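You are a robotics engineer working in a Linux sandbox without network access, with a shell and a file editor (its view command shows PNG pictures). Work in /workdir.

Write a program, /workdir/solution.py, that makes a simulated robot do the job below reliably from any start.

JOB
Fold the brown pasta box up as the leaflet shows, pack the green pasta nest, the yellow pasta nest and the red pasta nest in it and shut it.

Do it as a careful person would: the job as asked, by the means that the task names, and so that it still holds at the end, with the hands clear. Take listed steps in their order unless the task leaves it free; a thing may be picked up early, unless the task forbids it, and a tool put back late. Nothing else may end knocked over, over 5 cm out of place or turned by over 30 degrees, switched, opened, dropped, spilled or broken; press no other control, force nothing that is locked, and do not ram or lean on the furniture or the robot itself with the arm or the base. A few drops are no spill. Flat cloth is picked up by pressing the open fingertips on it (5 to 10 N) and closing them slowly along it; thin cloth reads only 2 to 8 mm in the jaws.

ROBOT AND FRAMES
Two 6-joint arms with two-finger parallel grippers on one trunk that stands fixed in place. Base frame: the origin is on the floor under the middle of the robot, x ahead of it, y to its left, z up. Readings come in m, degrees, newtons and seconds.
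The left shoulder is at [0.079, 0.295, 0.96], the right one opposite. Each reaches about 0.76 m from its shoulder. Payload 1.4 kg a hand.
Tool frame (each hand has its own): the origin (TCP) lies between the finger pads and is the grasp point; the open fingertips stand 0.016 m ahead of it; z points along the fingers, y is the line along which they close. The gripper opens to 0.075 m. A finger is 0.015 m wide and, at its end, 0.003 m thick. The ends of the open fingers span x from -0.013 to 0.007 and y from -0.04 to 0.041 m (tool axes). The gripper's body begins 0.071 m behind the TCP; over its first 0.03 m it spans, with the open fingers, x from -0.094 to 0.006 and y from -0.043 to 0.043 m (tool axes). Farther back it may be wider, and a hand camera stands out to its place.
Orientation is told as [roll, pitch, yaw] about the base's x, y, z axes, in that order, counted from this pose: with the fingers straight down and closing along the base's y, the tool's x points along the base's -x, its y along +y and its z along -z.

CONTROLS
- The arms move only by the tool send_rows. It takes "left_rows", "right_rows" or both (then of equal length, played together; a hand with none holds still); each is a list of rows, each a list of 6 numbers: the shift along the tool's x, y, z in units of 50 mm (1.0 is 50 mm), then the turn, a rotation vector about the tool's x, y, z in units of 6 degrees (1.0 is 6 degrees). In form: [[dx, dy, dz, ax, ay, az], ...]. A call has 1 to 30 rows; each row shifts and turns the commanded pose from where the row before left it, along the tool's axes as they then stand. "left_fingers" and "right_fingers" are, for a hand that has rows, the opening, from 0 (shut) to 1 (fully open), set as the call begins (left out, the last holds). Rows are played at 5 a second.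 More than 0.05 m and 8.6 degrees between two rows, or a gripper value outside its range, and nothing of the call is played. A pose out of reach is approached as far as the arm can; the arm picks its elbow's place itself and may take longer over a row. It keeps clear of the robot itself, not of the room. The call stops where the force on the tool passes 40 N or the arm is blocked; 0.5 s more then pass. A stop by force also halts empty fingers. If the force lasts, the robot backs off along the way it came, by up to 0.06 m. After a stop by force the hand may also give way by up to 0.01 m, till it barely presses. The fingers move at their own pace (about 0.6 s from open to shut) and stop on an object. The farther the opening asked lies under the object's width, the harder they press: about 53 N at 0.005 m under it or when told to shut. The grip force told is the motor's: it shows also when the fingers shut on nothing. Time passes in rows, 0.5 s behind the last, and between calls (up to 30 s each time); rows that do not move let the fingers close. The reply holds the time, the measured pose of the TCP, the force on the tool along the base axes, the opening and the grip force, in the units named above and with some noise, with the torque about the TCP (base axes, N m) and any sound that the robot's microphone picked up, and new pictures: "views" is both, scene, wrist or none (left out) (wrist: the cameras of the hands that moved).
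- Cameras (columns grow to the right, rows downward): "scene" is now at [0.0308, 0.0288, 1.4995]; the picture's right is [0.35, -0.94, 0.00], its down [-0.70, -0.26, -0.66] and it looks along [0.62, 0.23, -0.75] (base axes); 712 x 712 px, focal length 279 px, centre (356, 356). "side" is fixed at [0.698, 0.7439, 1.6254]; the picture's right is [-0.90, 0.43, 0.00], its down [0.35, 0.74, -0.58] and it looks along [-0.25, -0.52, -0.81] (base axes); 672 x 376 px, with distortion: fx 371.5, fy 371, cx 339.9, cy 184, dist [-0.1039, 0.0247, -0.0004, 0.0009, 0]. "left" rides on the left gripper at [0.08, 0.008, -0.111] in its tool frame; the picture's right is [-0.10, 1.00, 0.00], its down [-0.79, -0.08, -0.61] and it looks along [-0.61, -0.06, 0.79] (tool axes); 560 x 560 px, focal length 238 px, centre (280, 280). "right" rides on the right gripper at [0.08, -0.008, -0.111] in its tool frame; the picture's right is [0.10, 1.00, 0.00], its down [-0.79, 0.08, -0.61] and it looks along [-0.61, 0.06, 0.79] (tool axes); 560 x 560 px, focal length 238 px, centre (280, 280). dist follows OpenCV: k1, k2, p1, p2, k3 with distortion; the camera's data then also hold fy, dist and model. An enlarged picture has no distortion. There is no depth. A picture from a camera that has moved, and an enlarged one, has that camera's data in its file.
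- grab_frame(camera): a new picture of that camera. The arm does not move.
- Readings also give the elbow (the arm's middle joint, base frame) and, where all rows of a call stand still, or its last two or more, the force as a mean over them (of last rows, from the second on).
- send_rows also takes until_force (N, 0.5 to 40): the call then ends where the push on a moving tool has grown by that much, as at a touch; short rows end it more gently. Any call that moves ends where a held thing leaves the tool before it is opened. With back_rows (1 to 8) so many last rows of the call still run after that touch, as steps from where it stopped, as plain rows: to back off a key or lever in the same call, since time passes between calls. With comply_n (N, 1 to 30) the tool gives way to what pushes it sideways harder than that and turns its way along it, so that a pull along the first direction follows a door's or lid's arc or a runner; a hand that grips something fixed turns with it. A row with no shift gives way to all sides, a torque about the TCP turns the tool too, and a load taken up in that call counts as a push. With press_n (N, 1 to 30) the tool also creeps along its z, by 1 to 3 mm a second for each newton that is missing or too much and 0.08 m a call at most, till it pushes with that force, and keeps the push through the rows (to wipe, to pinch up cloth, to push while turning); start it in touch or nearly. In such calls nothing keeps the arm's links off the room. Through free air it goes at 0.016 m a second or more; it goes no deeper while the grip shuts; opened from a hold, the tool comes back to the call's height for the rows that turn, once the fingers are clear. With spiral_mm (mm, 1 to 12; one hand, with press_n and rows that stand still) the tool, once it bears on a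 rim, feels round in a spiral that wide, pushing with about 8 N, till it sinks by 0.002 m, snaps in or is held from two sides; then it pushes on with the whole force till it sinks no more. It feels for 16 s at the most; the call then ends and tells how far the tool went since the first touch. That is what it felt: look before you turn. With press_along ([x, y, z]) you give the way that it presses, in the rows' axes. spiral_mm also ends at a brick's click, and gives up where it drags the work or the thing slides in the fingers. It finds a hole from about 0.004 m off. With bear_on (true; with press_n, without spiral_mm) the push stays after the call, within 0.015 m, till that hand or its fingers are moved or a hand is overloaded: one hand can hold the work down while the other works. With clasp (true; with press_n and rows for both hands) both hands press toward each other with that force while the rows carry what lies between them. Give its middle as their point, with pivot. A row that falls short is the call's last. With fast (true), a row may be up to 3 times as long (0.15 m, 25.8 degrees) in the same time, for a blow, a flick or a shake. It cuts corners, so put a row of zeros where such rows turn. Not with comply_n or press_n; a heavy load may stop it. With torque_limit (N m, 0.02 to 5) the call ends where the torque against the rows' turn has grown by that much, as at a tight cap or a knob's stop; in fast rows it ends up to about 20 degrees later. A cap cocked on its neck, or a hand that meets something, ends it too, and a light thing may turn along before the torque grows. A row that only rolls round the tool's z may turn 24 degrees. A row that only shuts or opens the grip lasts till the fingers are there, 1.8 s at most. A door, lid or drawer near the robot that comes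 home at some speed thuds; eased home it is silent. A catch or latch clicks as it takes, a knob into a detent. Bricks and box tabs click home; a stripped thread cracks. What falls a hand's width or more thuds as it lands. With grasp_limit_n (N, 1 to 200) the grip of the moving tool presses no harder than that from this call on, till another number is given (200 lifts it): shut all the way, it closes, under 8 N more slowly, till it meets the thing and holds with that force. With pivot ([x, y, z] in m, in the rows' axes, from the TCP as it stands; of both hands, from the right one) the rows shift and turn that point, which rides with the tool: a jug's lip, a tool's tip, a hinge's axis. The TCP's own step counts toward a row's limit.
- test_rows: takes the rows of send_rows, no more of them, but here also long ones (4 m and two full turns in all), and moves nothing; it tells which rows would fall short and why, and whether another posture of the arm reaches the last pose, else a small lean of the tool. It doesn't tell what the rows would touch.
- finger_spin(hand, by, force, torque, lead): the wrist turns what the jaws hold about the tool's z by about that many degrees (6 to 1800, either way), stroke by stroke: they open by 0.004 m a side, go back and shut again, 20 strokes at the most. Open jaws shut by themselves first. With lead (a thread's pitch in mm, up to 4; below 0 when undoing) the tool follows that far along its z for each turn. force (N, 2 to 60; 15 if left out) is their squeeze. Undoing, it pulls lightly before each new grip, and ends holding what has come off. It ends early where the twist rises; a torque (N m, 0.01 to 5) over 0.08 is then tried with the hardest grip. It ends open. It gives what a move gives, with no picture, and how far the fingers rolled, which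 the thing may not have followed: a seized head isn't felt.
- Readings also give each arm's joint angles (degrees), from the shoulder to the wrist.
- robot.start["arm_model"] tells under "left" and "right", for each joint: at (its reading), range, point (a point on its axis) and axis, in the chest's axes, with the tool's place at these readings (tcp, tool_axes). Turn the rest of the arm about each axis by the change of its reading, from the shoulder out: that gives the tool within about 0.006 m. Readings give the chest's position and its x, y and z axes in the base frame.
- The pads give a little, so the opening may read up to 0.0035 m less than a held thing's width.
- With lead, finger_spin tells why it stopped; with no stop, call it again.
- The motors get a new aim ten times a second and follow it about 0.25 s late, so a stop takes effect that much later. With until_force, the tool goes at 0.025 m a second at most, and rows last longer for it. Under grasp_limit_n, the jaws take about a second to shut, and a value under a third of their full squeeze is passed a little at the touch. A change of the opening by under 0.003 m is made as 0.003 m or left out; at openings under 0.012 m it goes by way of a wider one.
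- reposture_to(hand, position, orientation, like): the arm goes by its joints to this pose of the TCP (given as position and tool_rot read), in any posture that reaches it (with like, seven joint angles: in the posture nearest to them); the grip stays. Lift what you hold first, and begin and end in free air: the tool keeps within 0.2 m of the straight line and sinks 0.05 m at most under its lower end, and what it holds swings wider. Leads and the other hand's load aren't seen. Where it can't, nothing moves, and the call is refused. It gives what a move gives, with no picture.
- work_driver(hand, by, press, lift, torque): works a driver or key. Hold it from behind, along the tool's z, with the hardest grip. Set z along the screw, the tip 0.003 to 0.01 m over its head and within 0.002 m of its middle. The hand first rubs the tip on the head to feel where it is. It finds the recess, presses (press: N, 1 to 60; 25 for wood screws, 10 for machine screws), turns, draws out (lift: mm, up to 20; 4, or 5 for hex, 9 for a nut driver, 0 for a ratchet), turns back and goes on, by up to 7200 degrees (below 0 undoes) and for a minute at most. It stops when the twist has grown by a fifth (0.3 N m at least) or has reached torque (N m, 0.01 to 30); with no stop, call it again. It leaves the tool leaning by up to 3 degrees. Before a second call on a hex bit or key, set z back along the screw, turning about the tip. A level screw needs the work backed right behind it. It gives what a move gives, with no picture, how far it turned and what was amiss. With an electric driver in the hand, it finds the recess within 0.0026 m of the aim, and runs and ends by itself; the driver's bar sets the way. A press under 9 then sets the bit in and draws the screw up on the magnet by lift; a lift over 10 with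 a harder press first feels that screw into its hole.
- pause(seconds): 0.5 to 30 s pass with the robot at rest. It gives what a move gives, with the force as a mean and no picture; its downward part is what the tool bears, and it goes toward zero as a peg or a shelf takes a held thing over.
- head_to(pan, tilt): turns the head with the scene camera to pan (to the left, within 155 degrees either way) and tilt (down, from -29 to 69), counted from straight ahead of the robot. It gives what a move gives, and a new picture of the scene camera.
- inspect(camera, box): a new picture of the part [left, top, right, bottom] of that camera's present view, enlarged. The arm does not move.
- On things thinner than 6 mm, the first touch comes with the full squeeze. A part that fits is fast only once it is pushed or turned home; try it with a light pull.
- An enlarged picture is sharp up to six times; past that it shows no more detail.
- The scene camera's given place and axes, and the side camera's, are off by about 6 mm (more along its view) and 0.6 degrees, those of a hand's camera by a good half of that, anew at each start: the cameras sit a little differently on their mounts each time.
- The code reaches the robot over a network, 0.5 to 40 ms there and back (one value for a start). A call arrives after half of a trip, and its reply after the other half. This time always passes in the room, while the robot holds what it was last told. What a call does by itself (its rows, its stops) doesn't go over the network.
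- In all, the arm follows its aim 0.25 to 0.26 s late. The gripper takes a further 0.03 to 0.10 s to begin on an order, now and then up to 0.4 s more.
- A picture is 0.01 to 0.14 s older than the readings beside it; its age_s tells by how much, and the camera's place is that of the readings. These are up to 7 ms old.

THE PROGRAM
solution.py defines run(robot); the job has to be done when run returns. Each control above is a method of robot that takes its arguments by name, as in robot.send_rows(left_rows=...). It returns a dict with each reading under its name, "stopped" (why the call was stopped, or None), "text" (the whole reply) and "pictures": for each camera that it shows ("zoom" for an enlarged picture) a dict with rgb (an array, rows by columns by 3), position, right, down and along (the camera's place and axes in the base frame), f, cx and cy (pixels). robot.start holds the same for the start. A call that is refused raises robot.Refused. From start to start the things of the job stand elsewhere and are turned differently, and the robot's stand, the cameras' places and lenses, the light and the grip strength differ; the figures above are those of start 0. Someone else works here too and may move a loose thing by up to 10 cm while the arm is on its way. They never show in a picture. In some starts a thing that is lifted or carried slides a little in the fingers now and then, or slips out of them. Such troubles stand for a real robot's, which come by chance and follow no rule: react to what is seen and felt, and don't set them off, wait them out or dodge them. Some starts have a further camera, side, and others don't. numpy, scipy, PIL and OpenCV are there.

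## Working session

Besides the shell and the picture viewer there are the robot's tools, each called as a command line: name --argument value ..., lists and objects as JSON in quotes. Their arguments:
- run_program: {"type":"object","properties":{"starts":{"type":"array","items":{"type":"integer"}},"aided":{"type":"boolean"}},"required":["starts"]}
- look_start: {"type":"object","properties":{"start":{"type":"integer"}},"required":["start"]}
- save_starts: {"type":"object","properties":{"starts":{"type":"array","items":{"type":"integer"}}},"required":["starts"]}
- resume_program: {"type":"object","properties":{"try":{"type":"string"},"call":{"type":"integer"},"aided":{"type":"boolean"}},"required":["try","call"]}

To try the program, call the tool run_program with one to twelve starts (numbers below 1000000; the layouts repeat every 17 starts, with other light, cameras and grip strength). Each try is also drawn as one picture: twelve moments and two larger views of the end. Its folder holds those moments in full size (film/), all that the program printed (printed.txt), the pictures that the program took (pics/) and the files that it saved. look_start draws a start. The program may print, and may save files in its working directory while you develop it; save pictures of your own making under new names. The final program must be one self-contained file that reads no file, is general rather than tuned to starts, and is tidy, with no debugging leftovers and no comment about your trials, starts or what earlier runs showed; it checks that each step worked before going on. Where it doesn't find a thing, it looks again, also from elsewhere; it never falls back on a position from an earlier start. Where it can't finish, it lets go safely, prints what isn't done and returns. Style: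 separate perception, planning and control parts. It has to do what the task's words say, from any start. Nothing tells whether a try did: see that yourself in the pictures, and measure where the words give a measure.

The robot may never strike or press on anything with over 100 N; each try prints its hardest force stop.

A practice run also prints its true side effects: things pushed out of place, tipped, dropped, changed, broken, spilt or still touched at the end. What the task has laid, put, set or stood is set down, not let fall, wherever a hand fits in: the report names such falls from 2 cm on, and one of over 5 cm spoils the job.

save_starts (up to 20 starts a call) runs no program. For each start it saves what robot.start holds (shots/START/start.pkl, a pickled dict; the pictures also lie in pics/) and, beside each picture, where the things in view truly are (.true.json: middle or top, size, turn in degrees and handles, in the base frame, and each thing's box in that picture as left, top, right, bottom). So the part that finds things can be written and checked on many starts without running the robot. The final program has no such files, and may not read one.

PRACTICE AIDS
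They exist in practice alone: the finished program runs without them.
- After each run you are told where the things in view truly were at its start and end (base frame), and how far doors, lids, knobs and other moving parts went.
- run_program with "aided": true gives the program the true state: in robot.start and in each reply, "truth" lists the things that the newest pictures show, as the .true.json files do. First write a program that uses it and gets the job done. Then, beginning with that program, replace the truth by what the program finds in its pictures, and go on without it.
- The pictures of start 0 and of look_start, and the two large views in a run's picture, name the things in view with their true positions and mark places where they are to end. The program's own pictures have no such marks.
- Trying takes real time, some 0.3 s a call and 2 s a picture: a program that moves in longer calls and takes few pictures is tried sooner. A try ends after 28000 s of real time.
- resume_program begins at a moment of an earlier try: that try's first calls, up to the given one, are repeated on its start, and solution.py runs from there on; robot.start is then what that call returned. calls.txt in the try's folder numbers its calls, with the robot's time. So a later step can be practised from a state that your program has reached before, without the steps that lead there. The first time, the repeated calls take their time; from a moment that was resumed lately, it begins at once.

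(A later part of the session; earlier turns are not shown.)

```bash
cd /workdir && cat src/a_math.py src/b_shapes.py
```

```text
"""Folds a pasta box from its flat blank, packs three pasta nests in it and shuts it.

Lengths are in mm, angles in degrees (joint angles in radians) and forces in N.
"""
import contextlib
import functools
import itertools

import cv2
import numpy as np
from scipy.ndimage import maximum_filter
from scipy.optimize import least_squares
from scipy.spatial.distance import cdist
from scipy.spatial.transform import Rotation

HANDS = ('left', 'right')
X, Y, Z = np.eye(3)


class Trouble(Exception):
    """A step of the job can't be done."""


class Mishap(Exception):
    """A move went wrong, and may be tried again after a new look."""


# ======================================================================================
# Geometry
# ======================================================================================

def sind(angle):
    return np.sin(np.radians(angle))


def cosd(angle):
    return np.cos(np.radians(angle))


def unit(v):
    v = np.asarray(v, float)
    return v / (np.linalg.norm(v, axis=-1, keepdims=True) + 1e-12)


def dot(a, b):
    return (a * b).sum(-1)


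def turn(axis, degrees):
    """Rotation matrices about one axis."""
    x, y, z = unit(axis)
    k = np.array([[0, -z, y], [z, 0, -x], [-y, x, 0]])
    a = np.radians(degrees)[..., None, None]
    return np.eye(3) + np.sin(a) * k + (1 - np.cos(a)) * (k @ k)


def rotate(rotation, v):
    return (rotation @ np.asarray(v, float)[..., None])[..., 0]


def pose(position=(0, 0, 0), rotation=np.eye(3)):
    position = np.asarray(position, float)
    out = np.zeros(np.broadcast_shapes(position.shape[:-1], rotation.shape[:-2]) + (4, 4))
    out[..., :3, :3], out[..., :3, 3], out[..., 3, 3] = rotation, position, 1
    return out


def inverse(frame):
    back = np.swapaxes(frame[..., :3, :3], -1, -2)
    return pose(-rotate(back, frame[..., :3, 3]), back)


def place(frame, points):
    """Points (n, 3), or one point, carried by each of the frames."""
    points = np.asarray(points, float)
    if points.ndim == 1:
        return rotate(frame[..., :3, :3], points) + frame[..., :3, 3]
    return points @ np.swapaxes(frame[..., :3, :3], -1, -2) + frame[..., None, :3, 3]


def swing(point, axis, degrees):
    """The motion of turning about a line."""
    rotation = turn(axis, degrees)
    return pose(point - rotate(rotation, point), rotation)


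def twist(v):
    """The pose for a shift and a rotation vector (radians)."""
    return pose(v[:3], Rotation.from_rotvec(v[3:6]).as_matrix())


def untwist(frame):
    return np.concatenate([frame[..., :3, 3], Rotation.from_matrix(frame[..., :3, :3]).as_rotvec()], -1)


def between(a, b, share):
    step = untwist(inverse(a) @ b)
    return a @ twist(step * share)


def resample(wanted, given, rows):
    return np.stack([np.interp(wanted, given, column) for column in np.transpose(rows)], -1)


def nearest_rotation(matrix):
    u, _, v = np.linalg.svd(matrix)
    return u @ v


def angle_about(axis, a, b):
    """Signed angle (radians) from a to b, seen along the axis."""
    return np.arctan2(dot(np.cross(a, b), axis), dot(a, b) - dot(a, axis) * dot(b, axis))


def pointing(z, x):
    """The rotation whose z axis is z and whose x axis is as near to x as it can be."""
    z = unit(z)
    x = unit(x - z * dot(z, np.asarray(x, float))[..., None])
    return np.stack([x, np.cross(z, x), z], -1)


def held_at(point, rotation, spot):
    """The tool pose that has its spot (tool frame) at the point."""
    return pose(point - rotate(rotation, spot), rotation)


# ======================================================================================
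# Model of the box
# ======================================================================================
# The box's frame has its origin under the middle of the base, +y toward the lid and +z up.

CARD = 2.6
WALL = 48.0
NEST_RADIUS, NEST_HEIGHT, BOARD = 27.0, 24.0, 9.0


class Block:
    """A convex outline (anticlockwise), drawn out from one height to another, at a pose."""

    def __init__(self, frame, outline, low, high):
        self.frame, self.outline, self.low, self.high = frame, np.array(outline, float), low, high
        along = unit(np.roll(self.outline, -1, 0) - self.outline)
        self.normals = along[:, ::-1] * [1, -1]

    def distance(self, points):
        local = (points - self.frame[:3, 3]) @ self.frame[:3, :3]
        across = (local[..., :2] @ self.normals.T - dot(self.outline, self.normals)).max(-1)
        upward = np.maximum(self.low - local[..., 2], local[..., 2] - self.high)
        return np.hypot(np.maximum(across, 0), np.maximum(upward, 0)) + np.minimum(np.maximum(across, upward), 0)

    def hides(self, eye, points):
        """Which of the points the block hides from the eye."""
        eye = place(inverse(self.frame), eye)
        rays = place(inverse(self.frame), points) - eye
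        normals = np.vstack([np.c_[self.normals, np.zeros(len(self.normals))], Z, -Z])
        room = np.r_[dot(self.outline, self.normals), self.high, -self.low] - normals @ eye
        rate = rays @ normals.T
        share = room / np.where(np.abs(rate) < 1e-9, 1e-9, rate)
        enter = np.where(rate < 0, share, 0).max(1)
        return np.maximum(enter, 0) < np.minimum(np.where(rate >= 0, share, 1).min(1), 1)


def rectangle(left, right, near, far):
    return [(left, near), (right, near), (right, far), (left, far)]


class Panel:
    """A panel of the flat blank: what it hangs on, its crease, the way it sticks out and its outline."""

    def __init__(self, parent, crease, outward, outline):
        self.parent, self.outline = parent, np.array(outline, float)
        self.crease, self.outward = np.array([*crease, CARD / 2]), np.array([*outward, 0.0])
        self.axis = np.cross(self.outward, Z)
        self.length = ((self.outline - crease) @ outward).max()
        self.rim = np.vstack([np.linspace((*a, 0), (*b, 0), int(np.linalg.norm(b - a) / 40) + 1, endpoint=False)
                              for a, b in zip(self.outline, np.roll(self.outline, -1, 0))])

    def mirrored(self):
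        flip = np.array([-1, 1])
        return Panel(self.parent.replace('right', 'left'), self.crease[:2] * flip, self.outward[:2] * flip,
                     self.outline[::-1] * flip)


def _panels():
    right = {
        'right side': Panel('base', (91.5, 0), (1, 0), rectangle(91.5, 139.5, -73.6, 73.6)),
        'right front ear': Panel('right side', (116, -73.2), (0, -1), [
            (94.5, -73.2), (94.5, -133.5), (127.5, -133.5), (137.5, -113.5), (137.5, -73.2)]),
        'right back ear': Panel('right side', (116, 73.2), (0, 1), [
            (94.5, 73.2), (137.5, 73.2), (137.5, 109.6), (127.5, 129.6), (94.5, 129.6)]),
        'right wing': Panel('lid', (87, 211), (1, 0), [
            (87, 131.5), (97, 136), (103, 140), (115, 156), (126.3, 176), (126.3, 247.5), (87, 262)])}
    return {
        'base': Panel(None, (0, 0), (0, 1), rectangle(-91.5, 91.5, -76.5, 76.5)),
        'front wall': Panel('base', (0, -76.5), (0, -1), rectangle(-92.3, 92.3, -124.5, -76.5)),
        'wall top': Panel('front wall', (0, -124.5), (0, -1), rectangle(-88.3, 88.3, -131.1, -124.5)),
        'inner wall': Panel('wall top', (0, -131.1), (0, -1), [(-85.6, -178), (85.6, -178), (88.3, -131.1), (-88.3, -131.1)]),
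        'back wall': Panel('base', (0, 76.5), (0, 1), rectangle(-91.5, 91.5, 76.5, 124.7)),
        'lid': Panel('back wall', (0, 124.7), (0, 1), rectangle(-87, 87, 124.7, 267.7)),
        'flap': Panel('lid', (0, 267.7), (0, 1), [(-81.4, 267.7), (81.4, 267.7), (69.7, 308.5), (-69.7, 308.5)]),
        **right, **{name.replace('right', 'left'): panel.mirrored() for name, panel in right.items()}}


PANELS = _panels()


class Box:
    """Where the box is, how far each of its creases is folded, and where on its base which nests stand."""

    def __init__(self, frame, angles=None, nests=None):
        self.frame, self.nests = frame, nests or {}
        self.angles = {name: 0.0 for name in PANELS} | (angles or {})

    def folded(self, angles):
        return Box(self.frame, self.angles | angles, self.nests)

    def at(self, frame):
        return Box(frame, self.angles, self.nests)

    def holding(self, nests):
        return Box(self.frame, self.angles, nests)

    def panel(self, name):
        """What carries a panel's points from the flat blank to their place in the room."""
        panel = PANELS[name]
        if panel.parent is None:
            return self.frame
        return self.panel(panel.parent) @ swing(panel.crease, panel.axis, self.angles[name])

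    def blocks(self):
        return ({name: Block(self.panel(name), panel.outline, 0, CARD) for name, panel in PANELS.items()}
                | {colour: nest_block(place(self.frame, (*spot, CARD))) for colour, spot in self.nests.items()})

    def rim(self, names=PANELS):
        """Points along the edges of the panels."""
        return np.vstack([place(self.panel(name), PANELS[name].rim) for name in names])


def nest_block(foot):
    angles = np.arange(0, 360, 45)
    return Block(pose(foot), (NEST_RADIUS + 2) * np.c_[cosd(angles), sind(angles)], 0, NEST_HEIGHT)


# ======================================================================================
# Shape of the robot
# ======================================================================================

PLATFORM = Block(np.eye(4), rectangle(-72, 160, -415, 415), 820, 900)
TIP = 16.0
FULL_GAP = 75.0


def _balls(first, last, count, radius):
    return np.c_[np.linspace(first, last, count), np.full(count, radius)]


def _finger():
    """Balls (x, y, z, radius) that fill a finger whose pad lies at y = 0."""
    rows = []
    for z in (14.7, 11, 7, 2, -4, -10, -17, -24, -32, -40, -48):
        radius = np.interp(z, [-45, -8, 16], [11, 2.8, 1.25])
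        back = np.interp(z, [-42, -34, -22, 7, 16], [-94, -65, -45, -13, -4])
        count = int((6 - back - 2 * radius) / max(5, 1.6 * radius)) + 2
        rows.append(_balls((back + radius, radius, z), (6 - radius, radius, z), count, radius))
    return np.vstack(rows)


FINGER = _finger()
PALM = np.vstack([_balls((x, -29, -70), (x, 29, -70), 4, 15) for x in np.linspace(-80, -8, 5)]
                 + [_balls((-44, 0, -105), (-44, 0, -150), 3, 34), _balls((0, 0, -115), (60, 0, -115), 5, 9),
                    [(82, 0, -113, 16)]])


def hand_balls(gap):
    """Balls that fill the gripper, in the tool's frame."""
    finger = FINGER + [0, gap / 2, 0, 0]
    return np.vstack([finger, finger * [1, -1, 1, 1], PALM])


def rough_hand(gap):
    """A few balls round the gripper, in the tool's frame."""
    half = np.array([(0, 2, 8, 9), (-9, 3, -8, 15), (-17, 6, -32, 23), (-58, 9, -48, 24)]) + [0, gap / 2, 0, 0]
    half = np.vstack([half, (-70, 20, -70, 30), (-18, 20, -70, 30)])
    return np.vstack([half, half * [1, -1, 1, 1], (-44, 0, -108, 35), (-44, 0, -145, 35), (15, 0, -115, 14), (45, 0, -115, 14),
                      (82, 0, -113, 22)])


def carry(frames, balls):
    centres = place(frames, balls[:, :3])
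    return np.concatenate([centres, np.broadcast_to(balls[:, 3:], centres.shape[:-1] + (1,))], -1)


def clearance(balls, blocks):
    """The least distance from the balls (..., n, 4) to any of the blocks."""
    return np.min([(block.distance(balls[..., :3]) - balls[..., 3]).min(-1) for block in blocks], 0)


def apart(a, b):
    """The least distance from the balls a (..., n, 4) to the balls b (k, 4)."""
    distances = cdist(a[..., :3].reshape(-1, 3), b[:, :3]) - b[:, 3]
    return (distances.min(1).reshape(a.shape[:-1]) - a[..., 3]).min(-1)
```

```bash
cd /workdir && cat src/c_arm.py src/e_plan.py
```

```text
# ======================================================================================
# Model of an arm
# ======================================================================================

class Chain:
    """The six joints of an arm, as the robot describes them."""

    USED = [0, 1, 3, 4, 5, 6]

    def __init__(self, start, hand):
        model = start['arm_model'][hand]
        chest = np.array(start['chest position']) * 1000
        self.home = np.radians(model['at'])[self.USED]
        self.low, self.high = np.radians(model['range'])[self.USED].T
        self.points = np.array(model['point'])[self.USED] * 1000 + chest
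        self.axes = unit(np.array(model['axis'])[self.USED])
        self.tool = pose(np.array(model['tcp']) * 1000 + chest, nearest_rotation(np.array(model['tool_axes']).T))
        self.wrist = self.points[5] + self.axes[5] * dot(self.points[4] - self.points[5], self.axes[5])

    def links(self, q):
        """How each link has moved from its home pose: (..., 6, 4, 4)."""
        moved, out = np.eye(4), []
        for i in range(6):
            moved = moved @ swing(self.points[i], self.axes[i], np.degrees(q[..., i] - self.home[i]))
            out.append(moved)
        return np.stack(out, -3)

    def forward(self, q):
        return self.links(q)[..., 5, :, :] @ self.tool

    def joints(self, q):
        """A point on each joint's axis, and that axis."""
        links = self.links(q)
        return rotate(links[..., :3, :3], self.points) + links[..., :3, 3], rotate(links[..., :3, :3], self.axes)

    def balls(self, q):
        """Balls that fill the upper arm, the forearm and the wrist."""
        p, links = self.points, self.links(q)
        outward = unit(p[4] - self.wrist)
        parts = {1: _balls(p[1] + 90 * unit(p[2] - p[1]), p[2], 4, 55), 2: _balls(p[2] + 45 * Z, p[3], 7, 44),
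                 3: np.vstack([_balls(p[3], p[3] + 30 * outward, 2, 42), _balls(self.wrist, self.wrist + 62 * outward, 3, 38)])}
        return np.concatenate([carry(links[..., link, :, :], balls) for link, balls in parts.items()], -2)

    def torques(self, q, point, force):
        """The joint torques (N m) that make the tool push with a force at a point."""
        points, axes = self.joints(q)
        return dot(axes, np.cross(point[..., None, :] - points, np.asarray(force)[..., None, :])) / 1000

    def solve(self, tool):
        """Joint angles for tool poses. Beyond reach the elbow comes out past straight."""
        p, a = self.points, self.axes
        moved = tool @ inverse(self.tool)
        normal = a[1]
        wrist = place(moved, self.wrist) - p[0]
        outward = np.cross(normal, Z)
        d0 = angle_about(a[0], outward * np.sign(outward @ (self.wrist - p[0])), wrist)
        back = turn(a[0], -np.degrees(d0))
        wrist, rest = rotate(back, wrist) + p[0], back @ moved[..., :3, :3]
        aim = rotate(rest, a[5])
        d4 = (np.arcsin(np.clip(aim @ normal, -1, 1)) - np.arcsin(a[5] @ normal)) * np.sign(np.cross(a[4], a[5]) @ normal)
        tilt = turn(a[4], np.degrees(d4))
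        pitch = angle_about(normal, rotate(tilt, a[5]), aim)
        lean = turn(normal, np.degrees(pitch))
        d5 = angle_about(a[5], a[4], rotate(np.swapaxes(lean @ tilt, -1, -2) @ rest, a[4]))
        span = wrist - rotate(lean, self.wrist - p[3]) - p[1]
        upper, fore = p[2] - p[1], p[3] - p[2]
        cosine = (dot(span, span) - upper @ upper - fore @ fore) / (2 * np.sqrt((upper @ upper) * (fore @ fore)))
        bend = np.arccos(np.clip(cosine, -1, 1)) - np.clip(3 * (cosine - 1), 0, 1)
        bent = angle_about(normal, upper, fore)
        d2 = np.sign(bent) * bend - bent
        d1 = angle_about(normal, upper + rotate(turn(normal, np.degrees(d2)), fore), span)
        q = self.home + np.stack([d0, d1, d2, pitch - d1 - d2, d4, d5], -1)
        middle = (self.low + self.high) / 2
        return (q - middle + np.pi) % (2 * np.pi) - np.pi + middle

    def margin(self, q):
        """Degrees left to the nearest joint's end, or to a stretched elbow."""
        low = np.maximum(self.low, np.radians([-180, -180, 20, -180, -180, -180]))
        return np.degrees(np.minimum(q - low, self.high - q).min(-1))


class Arm:
    """An arm with what is known of how its true pose differs from its readings."""

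    STIFFNESS = np.array([310, 300, 300, 20, 18, 12.0])
    REST = np.radians([-50, -30, 108, 74, 90, 0])
    FRICTION = np.array([1.0, 1.5, 1.5, 0.12, 0.1, 0.1])
    GIVE = np.array([1.5, 1.1, 1.0, 7.5, 5.4, 10.0]) / 1000

    def __init__(self, start, hand):
        self.hand = hand
        self.chain = Chain(start, hand)
        self.offsets, self.shift, self.mount = np.zeros(6), np.zeros(3), np.zeros(6)
        self.camera = inverse(self.read_pose(start)) @ camera_pose(start['pictures'][hand])
        self.camera[:3, 3] = 80, 7.5 if hand == 'left' else -7.5, -111

    def read_pose(self, reply):
        rotation = Rotation.from_euler('xyz', reply[self.hand + '_tool_rot'], degrees=True).as_matrix()
        return pose(np.array(reply[self.hand + '_position']) * 1000, rotation * [-1, 1, -1])

    def read_joints(self, reply):
        return self.chain.solve(self.read_pose(reply))

    def sag(self, q):
        """How far the hand's weight bends the joints beyond what the motors read."""
        return self.GIVE * self.chain.torques(q, place(self.chain.forward(q), (-40, 0, -110)), (0, 0, -9.0))

    def true_joints(self, q, aim=None):
        """The joints' true angles at readings q, with the motors aiming at aim."""
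        torque = 0 if aim is None else self.STIFFNESS * (aim - q)
        return q + self.offsets + self.sag(q) - self.GIVE * torque

    def tool(self, q):
        return pose(self.shift) @ self.chain.forward(q)

    def solve(self, tool):
        return self.chain.solve(pose(-self.shift) @ tool)

    def eye(self, readings, aim):
        """The true pose of the hand's camera."""
        return self.tool(self.true_joints(readings, aim)) @ self.camera @ twist(self.mount)

    def outline(self, q, gap):
        """Balls round the arm and its hand."""
        return np.concatenate([self.chain.balls(q) + [*self.shift, 0], carry(self.tool(q), rough_hand(gap))], -2)

    def aim(self, q, force=(0, 0, 0), spot=(0, 0, 0)):
        """What to tell the motors, so that the joints truly stand at q while the tool's spot pushes with the force."""
        tool = self.chain.forward(q)
        torque = self.chain.torques(q, tool[..., :3, 3] + rotate(tool[..., :3, :3], spot), force)
        return q - self.offsets - self.sag(q) + torque * (1 / self.STIFFNESS + self.GIVE)

    def push(self, q, aim, spot):
        """The force with which the tool's spot pushes, as the motors' lag shows it."""
        levers = self.chain.torques(q, place(self.chain.forward(q), spot), np.eye(3)).T
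        return np.linalg.lstsq(levers / self.FRICTION[:, None], self.STIFFNESS * (aim - q) / self.FRICTION, rcond=None)[0]


def camera_pose(picture):
    return pose(np.array(picture['position']) * 1000, nearest_rotation(np.c_[picture['right'], picture['down'], picture['along']]))


# ======================================================================================
# Planning: ways for the hands
# ======================================================================================

class Stroke:
    """One of the choices for one arm: its tool poses, and the force that a spot of the hand exerts at each."""

    def __init__(self, arm, choices, index, cost):
        self.arm, self.hand, self.cost = arm, arm.hand, cost
        self.tools, self.spot, self.forces = choices.tools[index], choices.spots[index], choices.forces[index]
        self.gap, self.boxes, self.entry = choices.gap, choices.boxes, choices.entry
        self.manner, self.after = choices.manner, choices.after
        self.joints, self.points = arm.solve(self.tools), place(self.tools, self.spot)

    def aims(self, load=1.0, shift=(0, 0, 0)):
        return self.arm.aim(self.arm.solve(pose(shift) @ self.tools), self.forces * load, self.spot)

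    def outline(self):
        """Balls round the arm and the hand, both where they are and where the motors aim."""
        some = np.unique(np.linspace(0, len(self.tools) - 1, 5).round().astype(int))
        balls = self.arm.outline(np.vstack([self.joints[some], self.aims()[some]]), self.gap).reshape(-1, 4)
        return balls[np.unique((balls / 14).round(), axis=0, return_index=True)[1]]


class Choices:
    """Many ways to do the same thing: tools (m, n, 4, 4), spots (m, 3), forces (m, n, 3), dislike (m).

    The box is in the given shapes along the way, the fingers may touch the named panels, and they come in from entry.
    """

    def __init__(self, tools, spots, forces, gap, dislike, boxes, touched, entry):
        self.tools, self.gap, self.boxes, self.touched, self.entry = tools, gap, boxes, touched, entry
        self.spots = np.broadcast_to(spots, (len(tools), 3))
        self.forces = np.broadcast_to(forces, tools.shape[:2] + (3,))
        self.dislike = np.broadcast_to(dislike, len(tools))
        self.manner, self.after = 'hold', {}

    def meant(self, manner, after=()):
        """Notes in what manner the stroke is to be made, and the angles that it should leave behind."""
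        self.manner, self.after = manner, dict(after)
        return self


def shortfall(have, least, ample):
    """Nothing where there is ample room, 1 at the least that will do, and endless below that."""
    return np.where(have < least, np.inf, np.maximum((ample - have) / (ample - least), 0) ** 2)


class Planner:
    """Picks, from the ways to do a thing, those that the arms reach with room to spare."""

    def __init__(self, arms, table, nests=()):
        self.arms, self.table = arms, table
        self.low = table.low + [nest_block(foot) for foot in nests]

    def room(self, arm, q, gap):
        """How near the arm comes to the platform or a tall thing, and all but its fingers to the table."""
        balls = arm.outline(q, gap)
        palm = carry(arm.tool(q), PALM)
        return np.minimum(clearance(balls, [PLATFORM] + self.table.tall), (palm[..., 2] - palm[..., 3]).min(-1) - self.table.height + 10)

    def box_room(self, tools, gap, box, touched=()):
        """How near the hand comes to the box and low things, but for its fingers and the panels that they are to touch."""
        reach = tools[..., :3, 3].reshape(-1, 3)
        blocks = {name: block for name, block in [*box.blocks().items(), *enumerate(self.low)]
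                  if name == 'base' or block.distance(reach).min() < 200}
        fingers = carry(tools, hand_balls(gap)[:-len(PALM)])
        room = [clearance(fingers, [block]) + (14 if name in touched else 0) for name, block in blocks.items()]
        return np.minimum(np.min(room, 0), clearance(carry(tools, PALM), blocks.values()) - 3)

    def strokes(self, choices, hand, most=1, beside=None):
        """The best of the choices for a hand, best first, clear of the balls beside."""
        arm, gap = self.arms[hand], choices.gap
        some = np.unique(np.linspace(0, choices.tools.shape[1] - 1, 7).round().astype(int))
        q = arm.solve(choices.tools[:, some])
        cost = choices.dislike + shortfall(arm.chain.margin(q).min(1), 4, 16)
        cost[np.abs(np.diff(q, axis=1)).max((1, 2), initial=0) > 2] = np.inf
        order = np.argsort(cost)[:np.isfinite(cost).sum()]
        found, size = [], 170 // len(some)
        for first in range(0, len(order), size):
            batch = order[first:first + size]
            limit = sorted(found)[most - 1][0] if len(found) >= most else np.inf
            if cost[batch[0]] >= limit:
                break
            aims = arm.aim(q[batch], choices.forces[batch][:, some], choices.spots[batch][:, None])
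            told = arm.outline(aims, gap)
            room = np.minimum(self.room(arm, q[batch], gap), clearance(told, [PLATFORM]))
            total = cost[batch] + shortfall(arm.chain.margin(aims).min(1), 1, 6) + shortfall(room.min(1), 12, 30)
            if beside is not None:
                total += shortfall(np.minimum(apart(arm.outline(q[batch], gap), beside), apart(told, beside) + 6).min(1), 10, 32)
            for step in some:
                left = total < limit
                if left.any():
                    room = self.box_room(choices.tools[batch[left], step], gap, choices.boxes[step], choices.touched)
                    total[left] += shortfall(room, 1.5, 7) / 2
            found += [(c, i) for c, i in zip(total, batch) if c < limit]
        return [Stroke(arm, choices, i, c) for c, i in sorted(found)[:most]]

    def single(self, choices, hands=HANDS, beside=None):
        return min((s for hand in hands for s in self.strokes(choices, hand, 1, beside)), key=lambda s: s.cost, default=None)

    def pair(self, holds, works, hands=HANDS):
        """The best strokes for one hand to hold while the other does the works, one after the other."""
        best, plan = np.inf, None
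        for hand in hands:
            options = []
            for work in works:
                options.append(self.strokes(work, hand, 24))
                if not options[-1]:
                    break
            if not all(options):
                continue
            for rank in (0, 5, 13, 23):
                seeds = [strokes[min(rank, len(strokes) - 1)] for strokes in options]
                if sum(seed.cost for seed in seeds) >= best - 0.3:
                    break
                hold = self.single(holds, [other(hand)], np.vstack([seed.outline() for seed in seeds]))
                if hold is not None and hold.cost + sum(seed.cost for seed in seeds) < best:
                    best, plan = hold.cost + sum(seed.cost for seed in seeds), [hold] + seeds
        return plan

    def plan(self, box, ways):
        """The best strokes for the ways: a hold and some works for the other hand, or one work alone."""
        holds, *works = ways(box)
        if holds is not None:
            return self.pair(holds, works)
        stroke = self.single(works[0])
        return stroke and [stroke]

    def fits(self, box, start):
        """Whether the box has room on the table, and on its way there from the start."""
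        things = [block for block in self.low + self.table.tall + [PLATFORM] if block.distance(start.frame[:3, 3] + 9 * Z) > 50]

        def room(frame):
            moved = box.at(frame)
            rim = moved.rim()
            lying = rim[rim[:, 2] < self.table.height + 12]
            return min(-self.table.top.distance(lying).max() + 5, -self.table.top.distance(moved.rim(['base'])).max() - 25,
                       *(block.distance(rim).min() for block in things))

        least = min(room(start.frame), 12) - 1
        return room(box.frame) > 12 and all(room(between(start.frame, box.frame, share)) > least for share in (0.25, 0.5, 0.75))

    def placing(self, box, ways, good=2.5):
        """Where the box should stand for the ways: the box there, the stroke that moves it (if any) and the plan."""
        plan = self.plan(box, ways)
        best, found = (sum(stroke.cost for stroke in plan), (box, None, plan)) if plan else (np.inf, None)
        ahead, aside, turned = grid(range(-240, 241, 40), range(-240, 241, 40), range(-45, 46, 15))
        efforts = 0.7 + np.hypot(ahead, aside) / 250 + np.abs(turned) / 70
        for i in np.argsort(efforts):
            if efforts[i] + good >= best:
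                break
            moved = box.at(pose((ahead[i], aside[i], 0)) @ box.frame @ pose(rotation=turn(Z, turned[i])))
            plan = self.fits(moved, box) and self.plan(moved, ways)
            if plan and efforts[i] + sum(stroke.cost for stroke in plan) < best:
                move = min(filter(None, map(self.single, moving_ways(box, moved))), key=lambda s: s.cost, default=None)
                if move:
                    best, found = efforts[i] + sum(stroke.cost for stroke in plan), (moved, move, plan)
        return found

    def remoteness(self, point):
        """How far the point lies from the nearer shoulder, seen from above."""
        return min(np.linalg.norm((point - arm.chain.points[0])[:2]) for arm in self.arms.values())

    def depots(self, foot, box):
        """The best flat and free places (x, y, z, dislike) to which a remote nest can be fetched."""
        found = []
        for ahead, aside in zip(*grid(*[range(-180, 181, 20)] * 2)):
            point = foot + (ahead, aside, 0)
            point[2] = self.table.floor(point)
            floors = {self.table.floor(point + 34 * way) for way in (X, Y, -X, -Y, unit(X + Y), unit(X - Y), unit(Y - X), -unit(X + Y))}
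            things = self.table.tall + self.low[len(self.table.low):] + list(box.blocks().values())
            if len(floors) == 1 and self.table.top.distance(point) < -50 and min(thing.distance(point + 12 * Z) for thing in things) > 55:
                found.append((*point, max(self.remoteness(point) - 560, 0) / 40 + np.hypot(ahead, aside) / 200))
        return sorted(found, key=lambda end: end[3])[:12:2]

    def lookouts(self, hand, box, count, beside):
        """Postures, as unlike each other as can be, from which the hand's camera sees much of the flat blank."""
        arm, random = self.arms[hand], np.random.default_rng(1)
        lean, heading, spin = random.uniform((0, -130, -180), (42, 130, 180), (3000, 3)).T
        tips = place(box.frame, random.uniform((-170, -220, 65), (170, 320, 110), (3000, 3)))
        tools = held_at(tips, turn(Z, heading) @ turn(Y, -lean) @ turn(Z, spin) @ DOWN, TIP * Z)
        seen = place(inverse(tools @ arm.camera), box.rim())
        inside = (np.abs(seen[..., :2] + [0, 0.3] * seen[..., 2:]) < [0.95, 0.65] * seen[..., 2:]).all(-1)
        q = arm.solve(tools)
        q = q[(inside.mean(1) > 0.5) & (arm.chain.margin(q) > 10)]
        q = q[(self.room(arm, q, FULL_GAP) > 50) & (apart(arm.outline(q, FULL_GAP), beside) > 50)]
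        if len(q) < count:
            raise Trouble(f'the {hand} hand cannot look at the box')
        chosen = [np.argmin(np.linalg.norm(q - q.mean(0), axis=1))]
        while len(chosen) < count:
            chosen.append(np.argmax(cdist(q / q.std(0), q[chosen] / q.std(0)).min(1)))
        return q[chosen][np.argsort(q[chosen, 5])]

    def route(self, hand, start, goal, gap, box, beside, wide=18):
        """Joint angles that lead from start to goal, clear of everything and of the balls beside."""
        arm = self.arms[hand]

        def room(q):
            tools = arm.tool(q)
            fingers = carry(tools, hand_balls(gap))
            return np.min([self.room(arm, q, gap) - 6, self.box_room(tools, gap, box), apart(arm.outline(q, gap), beside) - 8,
                           (fingers[..., 2] - fingers[..., 3]).min(-1) - self.table.height, 4 * arm.chain.margin(q)], 0)

        def clear(a, b):
            count = int(np.abs(b - a).max() / 0.04) + 3
            q = np.linspace(a, b, count)
            tips = place(arm.tool(q), (0, 0, TIP))
            need = np.min([least + wide / 60 * np.linalg.norm(tips - end, axis=1) for end, least in ends], 0)
            return np.all(room(q) >= np.minimum(need, wide))

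        def raised(q, by):
            return arm.solve(pose(by) @ arm.tool(q))

        ends = [(place(arm.tool(q), (0, 0, TIP)), min(room(q[None])[0], 10) - 2) for q in (start, goal)]
        if clear(start, goal):
            return np.array([start, goal])
        random = np.random.default_rng(0)
        trees = [[[start]], [[goal]]]
        for attempt in range(120):
            side = attempt % 2
            stem = trees[side][-1 if attempt < 8 else random.integers(len(trees[side]))]
            if attempt < 6:
                q = raised(stem[-1], 40 * Z)
            elif attempt < 8:
                q = np.r_[stem[-1][0], arm.REST[1:]]
            elif random.random() < 0.5:
                q = raised(stem[-1], random.normal(0, 35, 3) + 40 * Z - 30 * arm.tool(stem[-1])[:3, 2])
            else:
                q = stem[-1] + random.uniform(0.2, 1) * (arm.REST - stem[-1]) * (random.random(6) < 0.7)
            if clear(stem[-1], q):
                trees[side].append(stem + [q])
                for branch in sorted(trees[1 - side], key=lambda b: len(b) + np.abs(b[-1] - q).max())[:5]:
                    if clear(q, branch[-1]):
                        way = stem + [q] + branch[::-1]
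                        return np.array(way[::-1] if side else way)
        return self.route(hand, start, goal, gap, box, beside, wide / 2) if wide > 5 else None


def other(hand):
    return HANDS[1 - HANDS.index(hand)]


# ======================================================================================
# Planning: ways to hold and fold card
# ======================================================================================

CORNERS = np.array([(x, y, TIP) for x in (6, -4) for y in (2.5, -2.5)])
KNUCKLES = np.array([(x, y, -12.0) for x in (6, -34) for y in (7, -7)])
DOWN = np.diag([-1.0, 1, -1])


def grid(*values):
    """Each combination of the values, as one array for each."""
    return [np.array(column, float) for column in zip(*itertools.product(*values))]


def slanted(ahead, lean, tilt, spin):
    """Tool rotations with the fingers down, leant toward ahead, tilted across it and spun from it."""
    across = np.cross(ahead, Z)
    return turn(across, lean) @ turn(ahead, tilt) @ turn(Z, spin) @ pointing(-Z, ahead)


def foremost(rotations, ways):
    """The corner of the shut fingertips that leads in a direction."""
    return CORNERS[np.argmax(rotate(np.swapaxes(rotations, -1, -2), ways) @ CORNERS.T, 1)]


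def pressing(boxes, name, points, force):
    """Ways to hold the box still, with the shut fingertips on a panel that lies flat: points (x, y, dislike)."""
    index, lean, heading, spin = grid(range(len(points)), (5, 17, 29, 40), range(-120, 121, 30), range(-135, 136, 45))
    points = np.array(points, float)[index.astype(int)]
    rotations = turn(Z, heading) @ turn(Y, -lean) @ turn(Z, spin) @ DOWN
    spots = foremost(rotations, -Z)
    frames = np.array([box.panel(name) for box in boxes])
    tips = place(frames, np.c_[points[:, :2], np.full(len(points), CARD * (frames[-1, 2, 2] > 0))])
    tools = held_at(np.swapaxes(tips, 0, 1), rotations[:, None], spots[:, None])
    lying = [name for name in PANELS if boxes[-1].panel(name)[2, 2] > 0.97]
    return Choices(tools, spots, force, 0, points[:, 2] + (lean / 55) ** 2, boxes, [name] + lying, Z)


def pushing(boxes, name, points, depths, lifts, inward, leans, touched):
    """Ways to fold with the shut fingers against a panel's edge, at points (x, y, dislike) of it.

    The fingertips reach past the edge by depths, and push with lifts across the panel and with inward along it.
    """
    panel = PANELS[name]
    frames = np.array([box.panel(name) for box in boxes])
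    outward, across = rotate(frames[:, :3, :3], panel.outward), frames[:, :3, 2]
    ahead = unit(np.cross(rotate(frames[0, :3, :3], panel.axis), Z))
    index, lean, tilt, spin = grid(range(len(points)), list(leans), range(-36, 37, 12), (-90, -60, -20, 20, 60, 90))
    points = np.array(points, float)[index.astype(int)]
    rotations = slanted(ahead, lean, tilt, spin)
    leant = turn(np.cross(ahead, Z), lean)
    spots = foremost(rotations, rotate(leant, ahead - 0.05 * Z))
    fingers = rotate(leant, -Z)[:, None]
    past = np.where(dot(fingers, across)[..., None] < 0, fingers, -outward) * np.reshape(depths, (-1, 1))
    edges = np.swapaxes(place(frames, np.c_[points[:, :2], np.zeros(len(points))]), 0, 1)
    forces = across * np.reshape(lifts, (-1, 1)) - outward * np.reshape(inward, (-1, 1))
    raised = rotate(rotations, spots - foremost(rotations, -Z))[:, 2]
    dislike = points[:, 2] + np.array([leans[value] for value in lean]) + (tilt / 50) ** 2 + 0.3 * cosd(spin)
    dislike[raised > max(0.7, np.min(depths) / 2)] = np.inf
    return Choices(held_at(edges + past, rotations[:, None], spots[:, None]), spots, forces, 0, dislike, boxes, touched, -ahead)


def sweeping(boxes, name, point, height, forces, slack):
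    """Ways to turn an upright panel, with the shut fingertips low on its outer face.

    Higher up, the fingers may stand out toward the panel by slack at the most.
    """
    frames = np.array([box.panel(name) for box in boxes])
    across = unit(frames[:, :3, 2] * [1, 1, 0])
    turned = np.degrees(np.unwrap(np.arctan2(across[:, 1], across[:, 0])))
    lean, heading, spin, follow = grid((4, 14, 24), range(-180, 180, 40), range(-180, 180, 20), (0, 0.5, 1))
    spins = spin[:, None] + follow[:, None] * (turned - turned[0])
    rotations = (turn(Z, heading) @ turn(Y, -lean))[:, None] @ turn(Z, spins) @ DOWN
    middle = CORNERS.mean(0)
    ways = rotate(np.swapaxes(rotations, -1, -2), across)
    low = (ways @ (CORNERS - middle).T).max(-1)
    high = (ways @ (KNUCKLES - middle).T).max(-1)
    tips = place(frames, (*point, 0)) - across * np.maximum(low, high)[..., None]
    tips[..., 2] = boxes[0].frame[2, 3] + height + 5 * sind(lean)[:, None]
    dislike = (lean / 45) ** 2 + follow / 8 + shortfall(slack - (high - low).max(1), 0, slack) / 2
    forces = across * np.reshape(forces, (-1, 1))
    return Choices(held_at(tips, rotations, middle), middle, forces, 0, dislike, boxes, [name], -across[0])


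def rolling(boxes, name, point, forces, gap):
    """Ways to roll a panel over the top, with the leading fingertip of the open hand on its outer face."""
    frames = np.array([box.panel(name) for box in boxes])
    ahead = boxes[0].frame[:3, 1]
    along, tilt, spin = grid((-20, 0, 20), range(-36, 37, 9), (-90, 90))
    rotations = slanted(ahead, 0 * tilt, tilt, spin)
    spots = foremost(rotations, -Z)
    spots[:, 1] = np.sign(rotations[:, :, 1] @ ahead) * (gap / 2 + 1.25)
    tips = np.swapaxes(place(frames, np.c_[along, point + 0 * along, -1 + 0 * along]), 0, 1)
    return Choices(held_at(tips, rotations[:, None], spots[:, None]), spots, forces, gap, (tilt / 45) ** 2 + np.abs(along) / 100,
                   boxes, [name, 'wall top'], -ahead)


def pinching(boxes, name, thickness):
    """Ways to hold a standing wall by its faces, from above."""
    panel = PANELS[name]
    along, tilt, flip = grid((-30, 0, 30), range(-45, 46, 9), (1, -1))
    fingers = rotate(turn(Z, tilt), -panel.outward)
    points = panel.crease + 38 * panel.outward + along[:, None] * panel.axis + (thickness - CARD) / 2 * Z
    grips = pose(points, pointing(fingers, flip[:, None] * np.cross(fingers, Z)))
    tools = np.array([box.panel(name) for box in boxes]) @ grips[:, None]
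    return Choices(tools, np.zeros(3), np.zeros(3), 32, (tilt / 50) ** 2 + np.abs(along) / 150, boxes, family(name), Z)


def tracing(boxes, path, leans, forces, way, touched, alongs=(0,), extras=None, spins=(-90, -70, 70, 90)):
    """Ways for a fingertip to follow a path (y, z) in the box's frame, with the fingers leant toward way * y."""
    frame, extras = boxes[0].frame, extras or {0: 0}
    ahead = frame[:3, 1] * way
    along, extra, tilt, spin = grid(alongs, list(extras), range(-36, 37, 12), spins)
    rotations = slanted(ahead, extra[:, None] + np.array(leans, float), tilt[:, None], spin[:, None])
    spots = foremost(rotations[:, len(path) // 2], ahead - 0.3 * Z)
    tips = place(frame, np.insert(np.array(path, float), 0, 0, 1)) + along[:, None, None] * frame[:3, 0]
    tools = held_at(tips, rotations, spots[:, None])
    tools[..., 2, 3] += np.maximum(0, frame[2, 3] + 2 - place(tools, CORNERS)[..., 2].min(-1))
    dislike = np.abs(along) / 100 + np.array([extras[value] for value in extra]) + (tilt / 50) ** 2 + 0.3 * cosd(spin)
    forces = np.insert(np.array(forces, float), 0, 0, 1) @ frame[:3, :3].T
    return Choices(tools, spots, forces, 0, dislike, boxes, touched, -ahead)


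def carrying(box, start, ends, lift, leans, short=0):
    """Ways to bring a nest, level, from its foot at start to one of the ends (x, y, z, dislike).

    It is lifted to a height on the way, and may be gripped short of its middle. Steeply leant fingers grip higher up.
    """
    index, lean, heading, veer = grid(range(len(ends)), leans, range(-104, 105, 8), range(-60, 61, 20))
    ends, shares = np.array(ends, float)[index.astype(int)], np.array([0, 0, 1 / 4, 2 / 4, 3 / 4, 1, 1])
    feet = start + shares[:, None] * (ends[:, None, :3] - start)
    feet[:, 1:-1, 2] = lift
    yawed = turn(Z, heading[:, None] + veer[:, None] * shares)
    grips = feet - short * yawed[..., 0] + np.interp(lean, (0, 45, 56), (10, 13, 20))[:, None, None] * Z
    spot = np.array([0, 0, 12.0])
    tools = held_at(grips, yawed @ turn(Y, -lean)[:, None] @ DOWN, spot)
    dislike = ends[:, 3] + (lean / 50) ** 2 + np.abs(veer) / 200
    return Choices(tools, spot, np.zeros(3), 2 * NEST_RADIUS + 9, dislike, [box] * len(shares), ['base'], Z)
```

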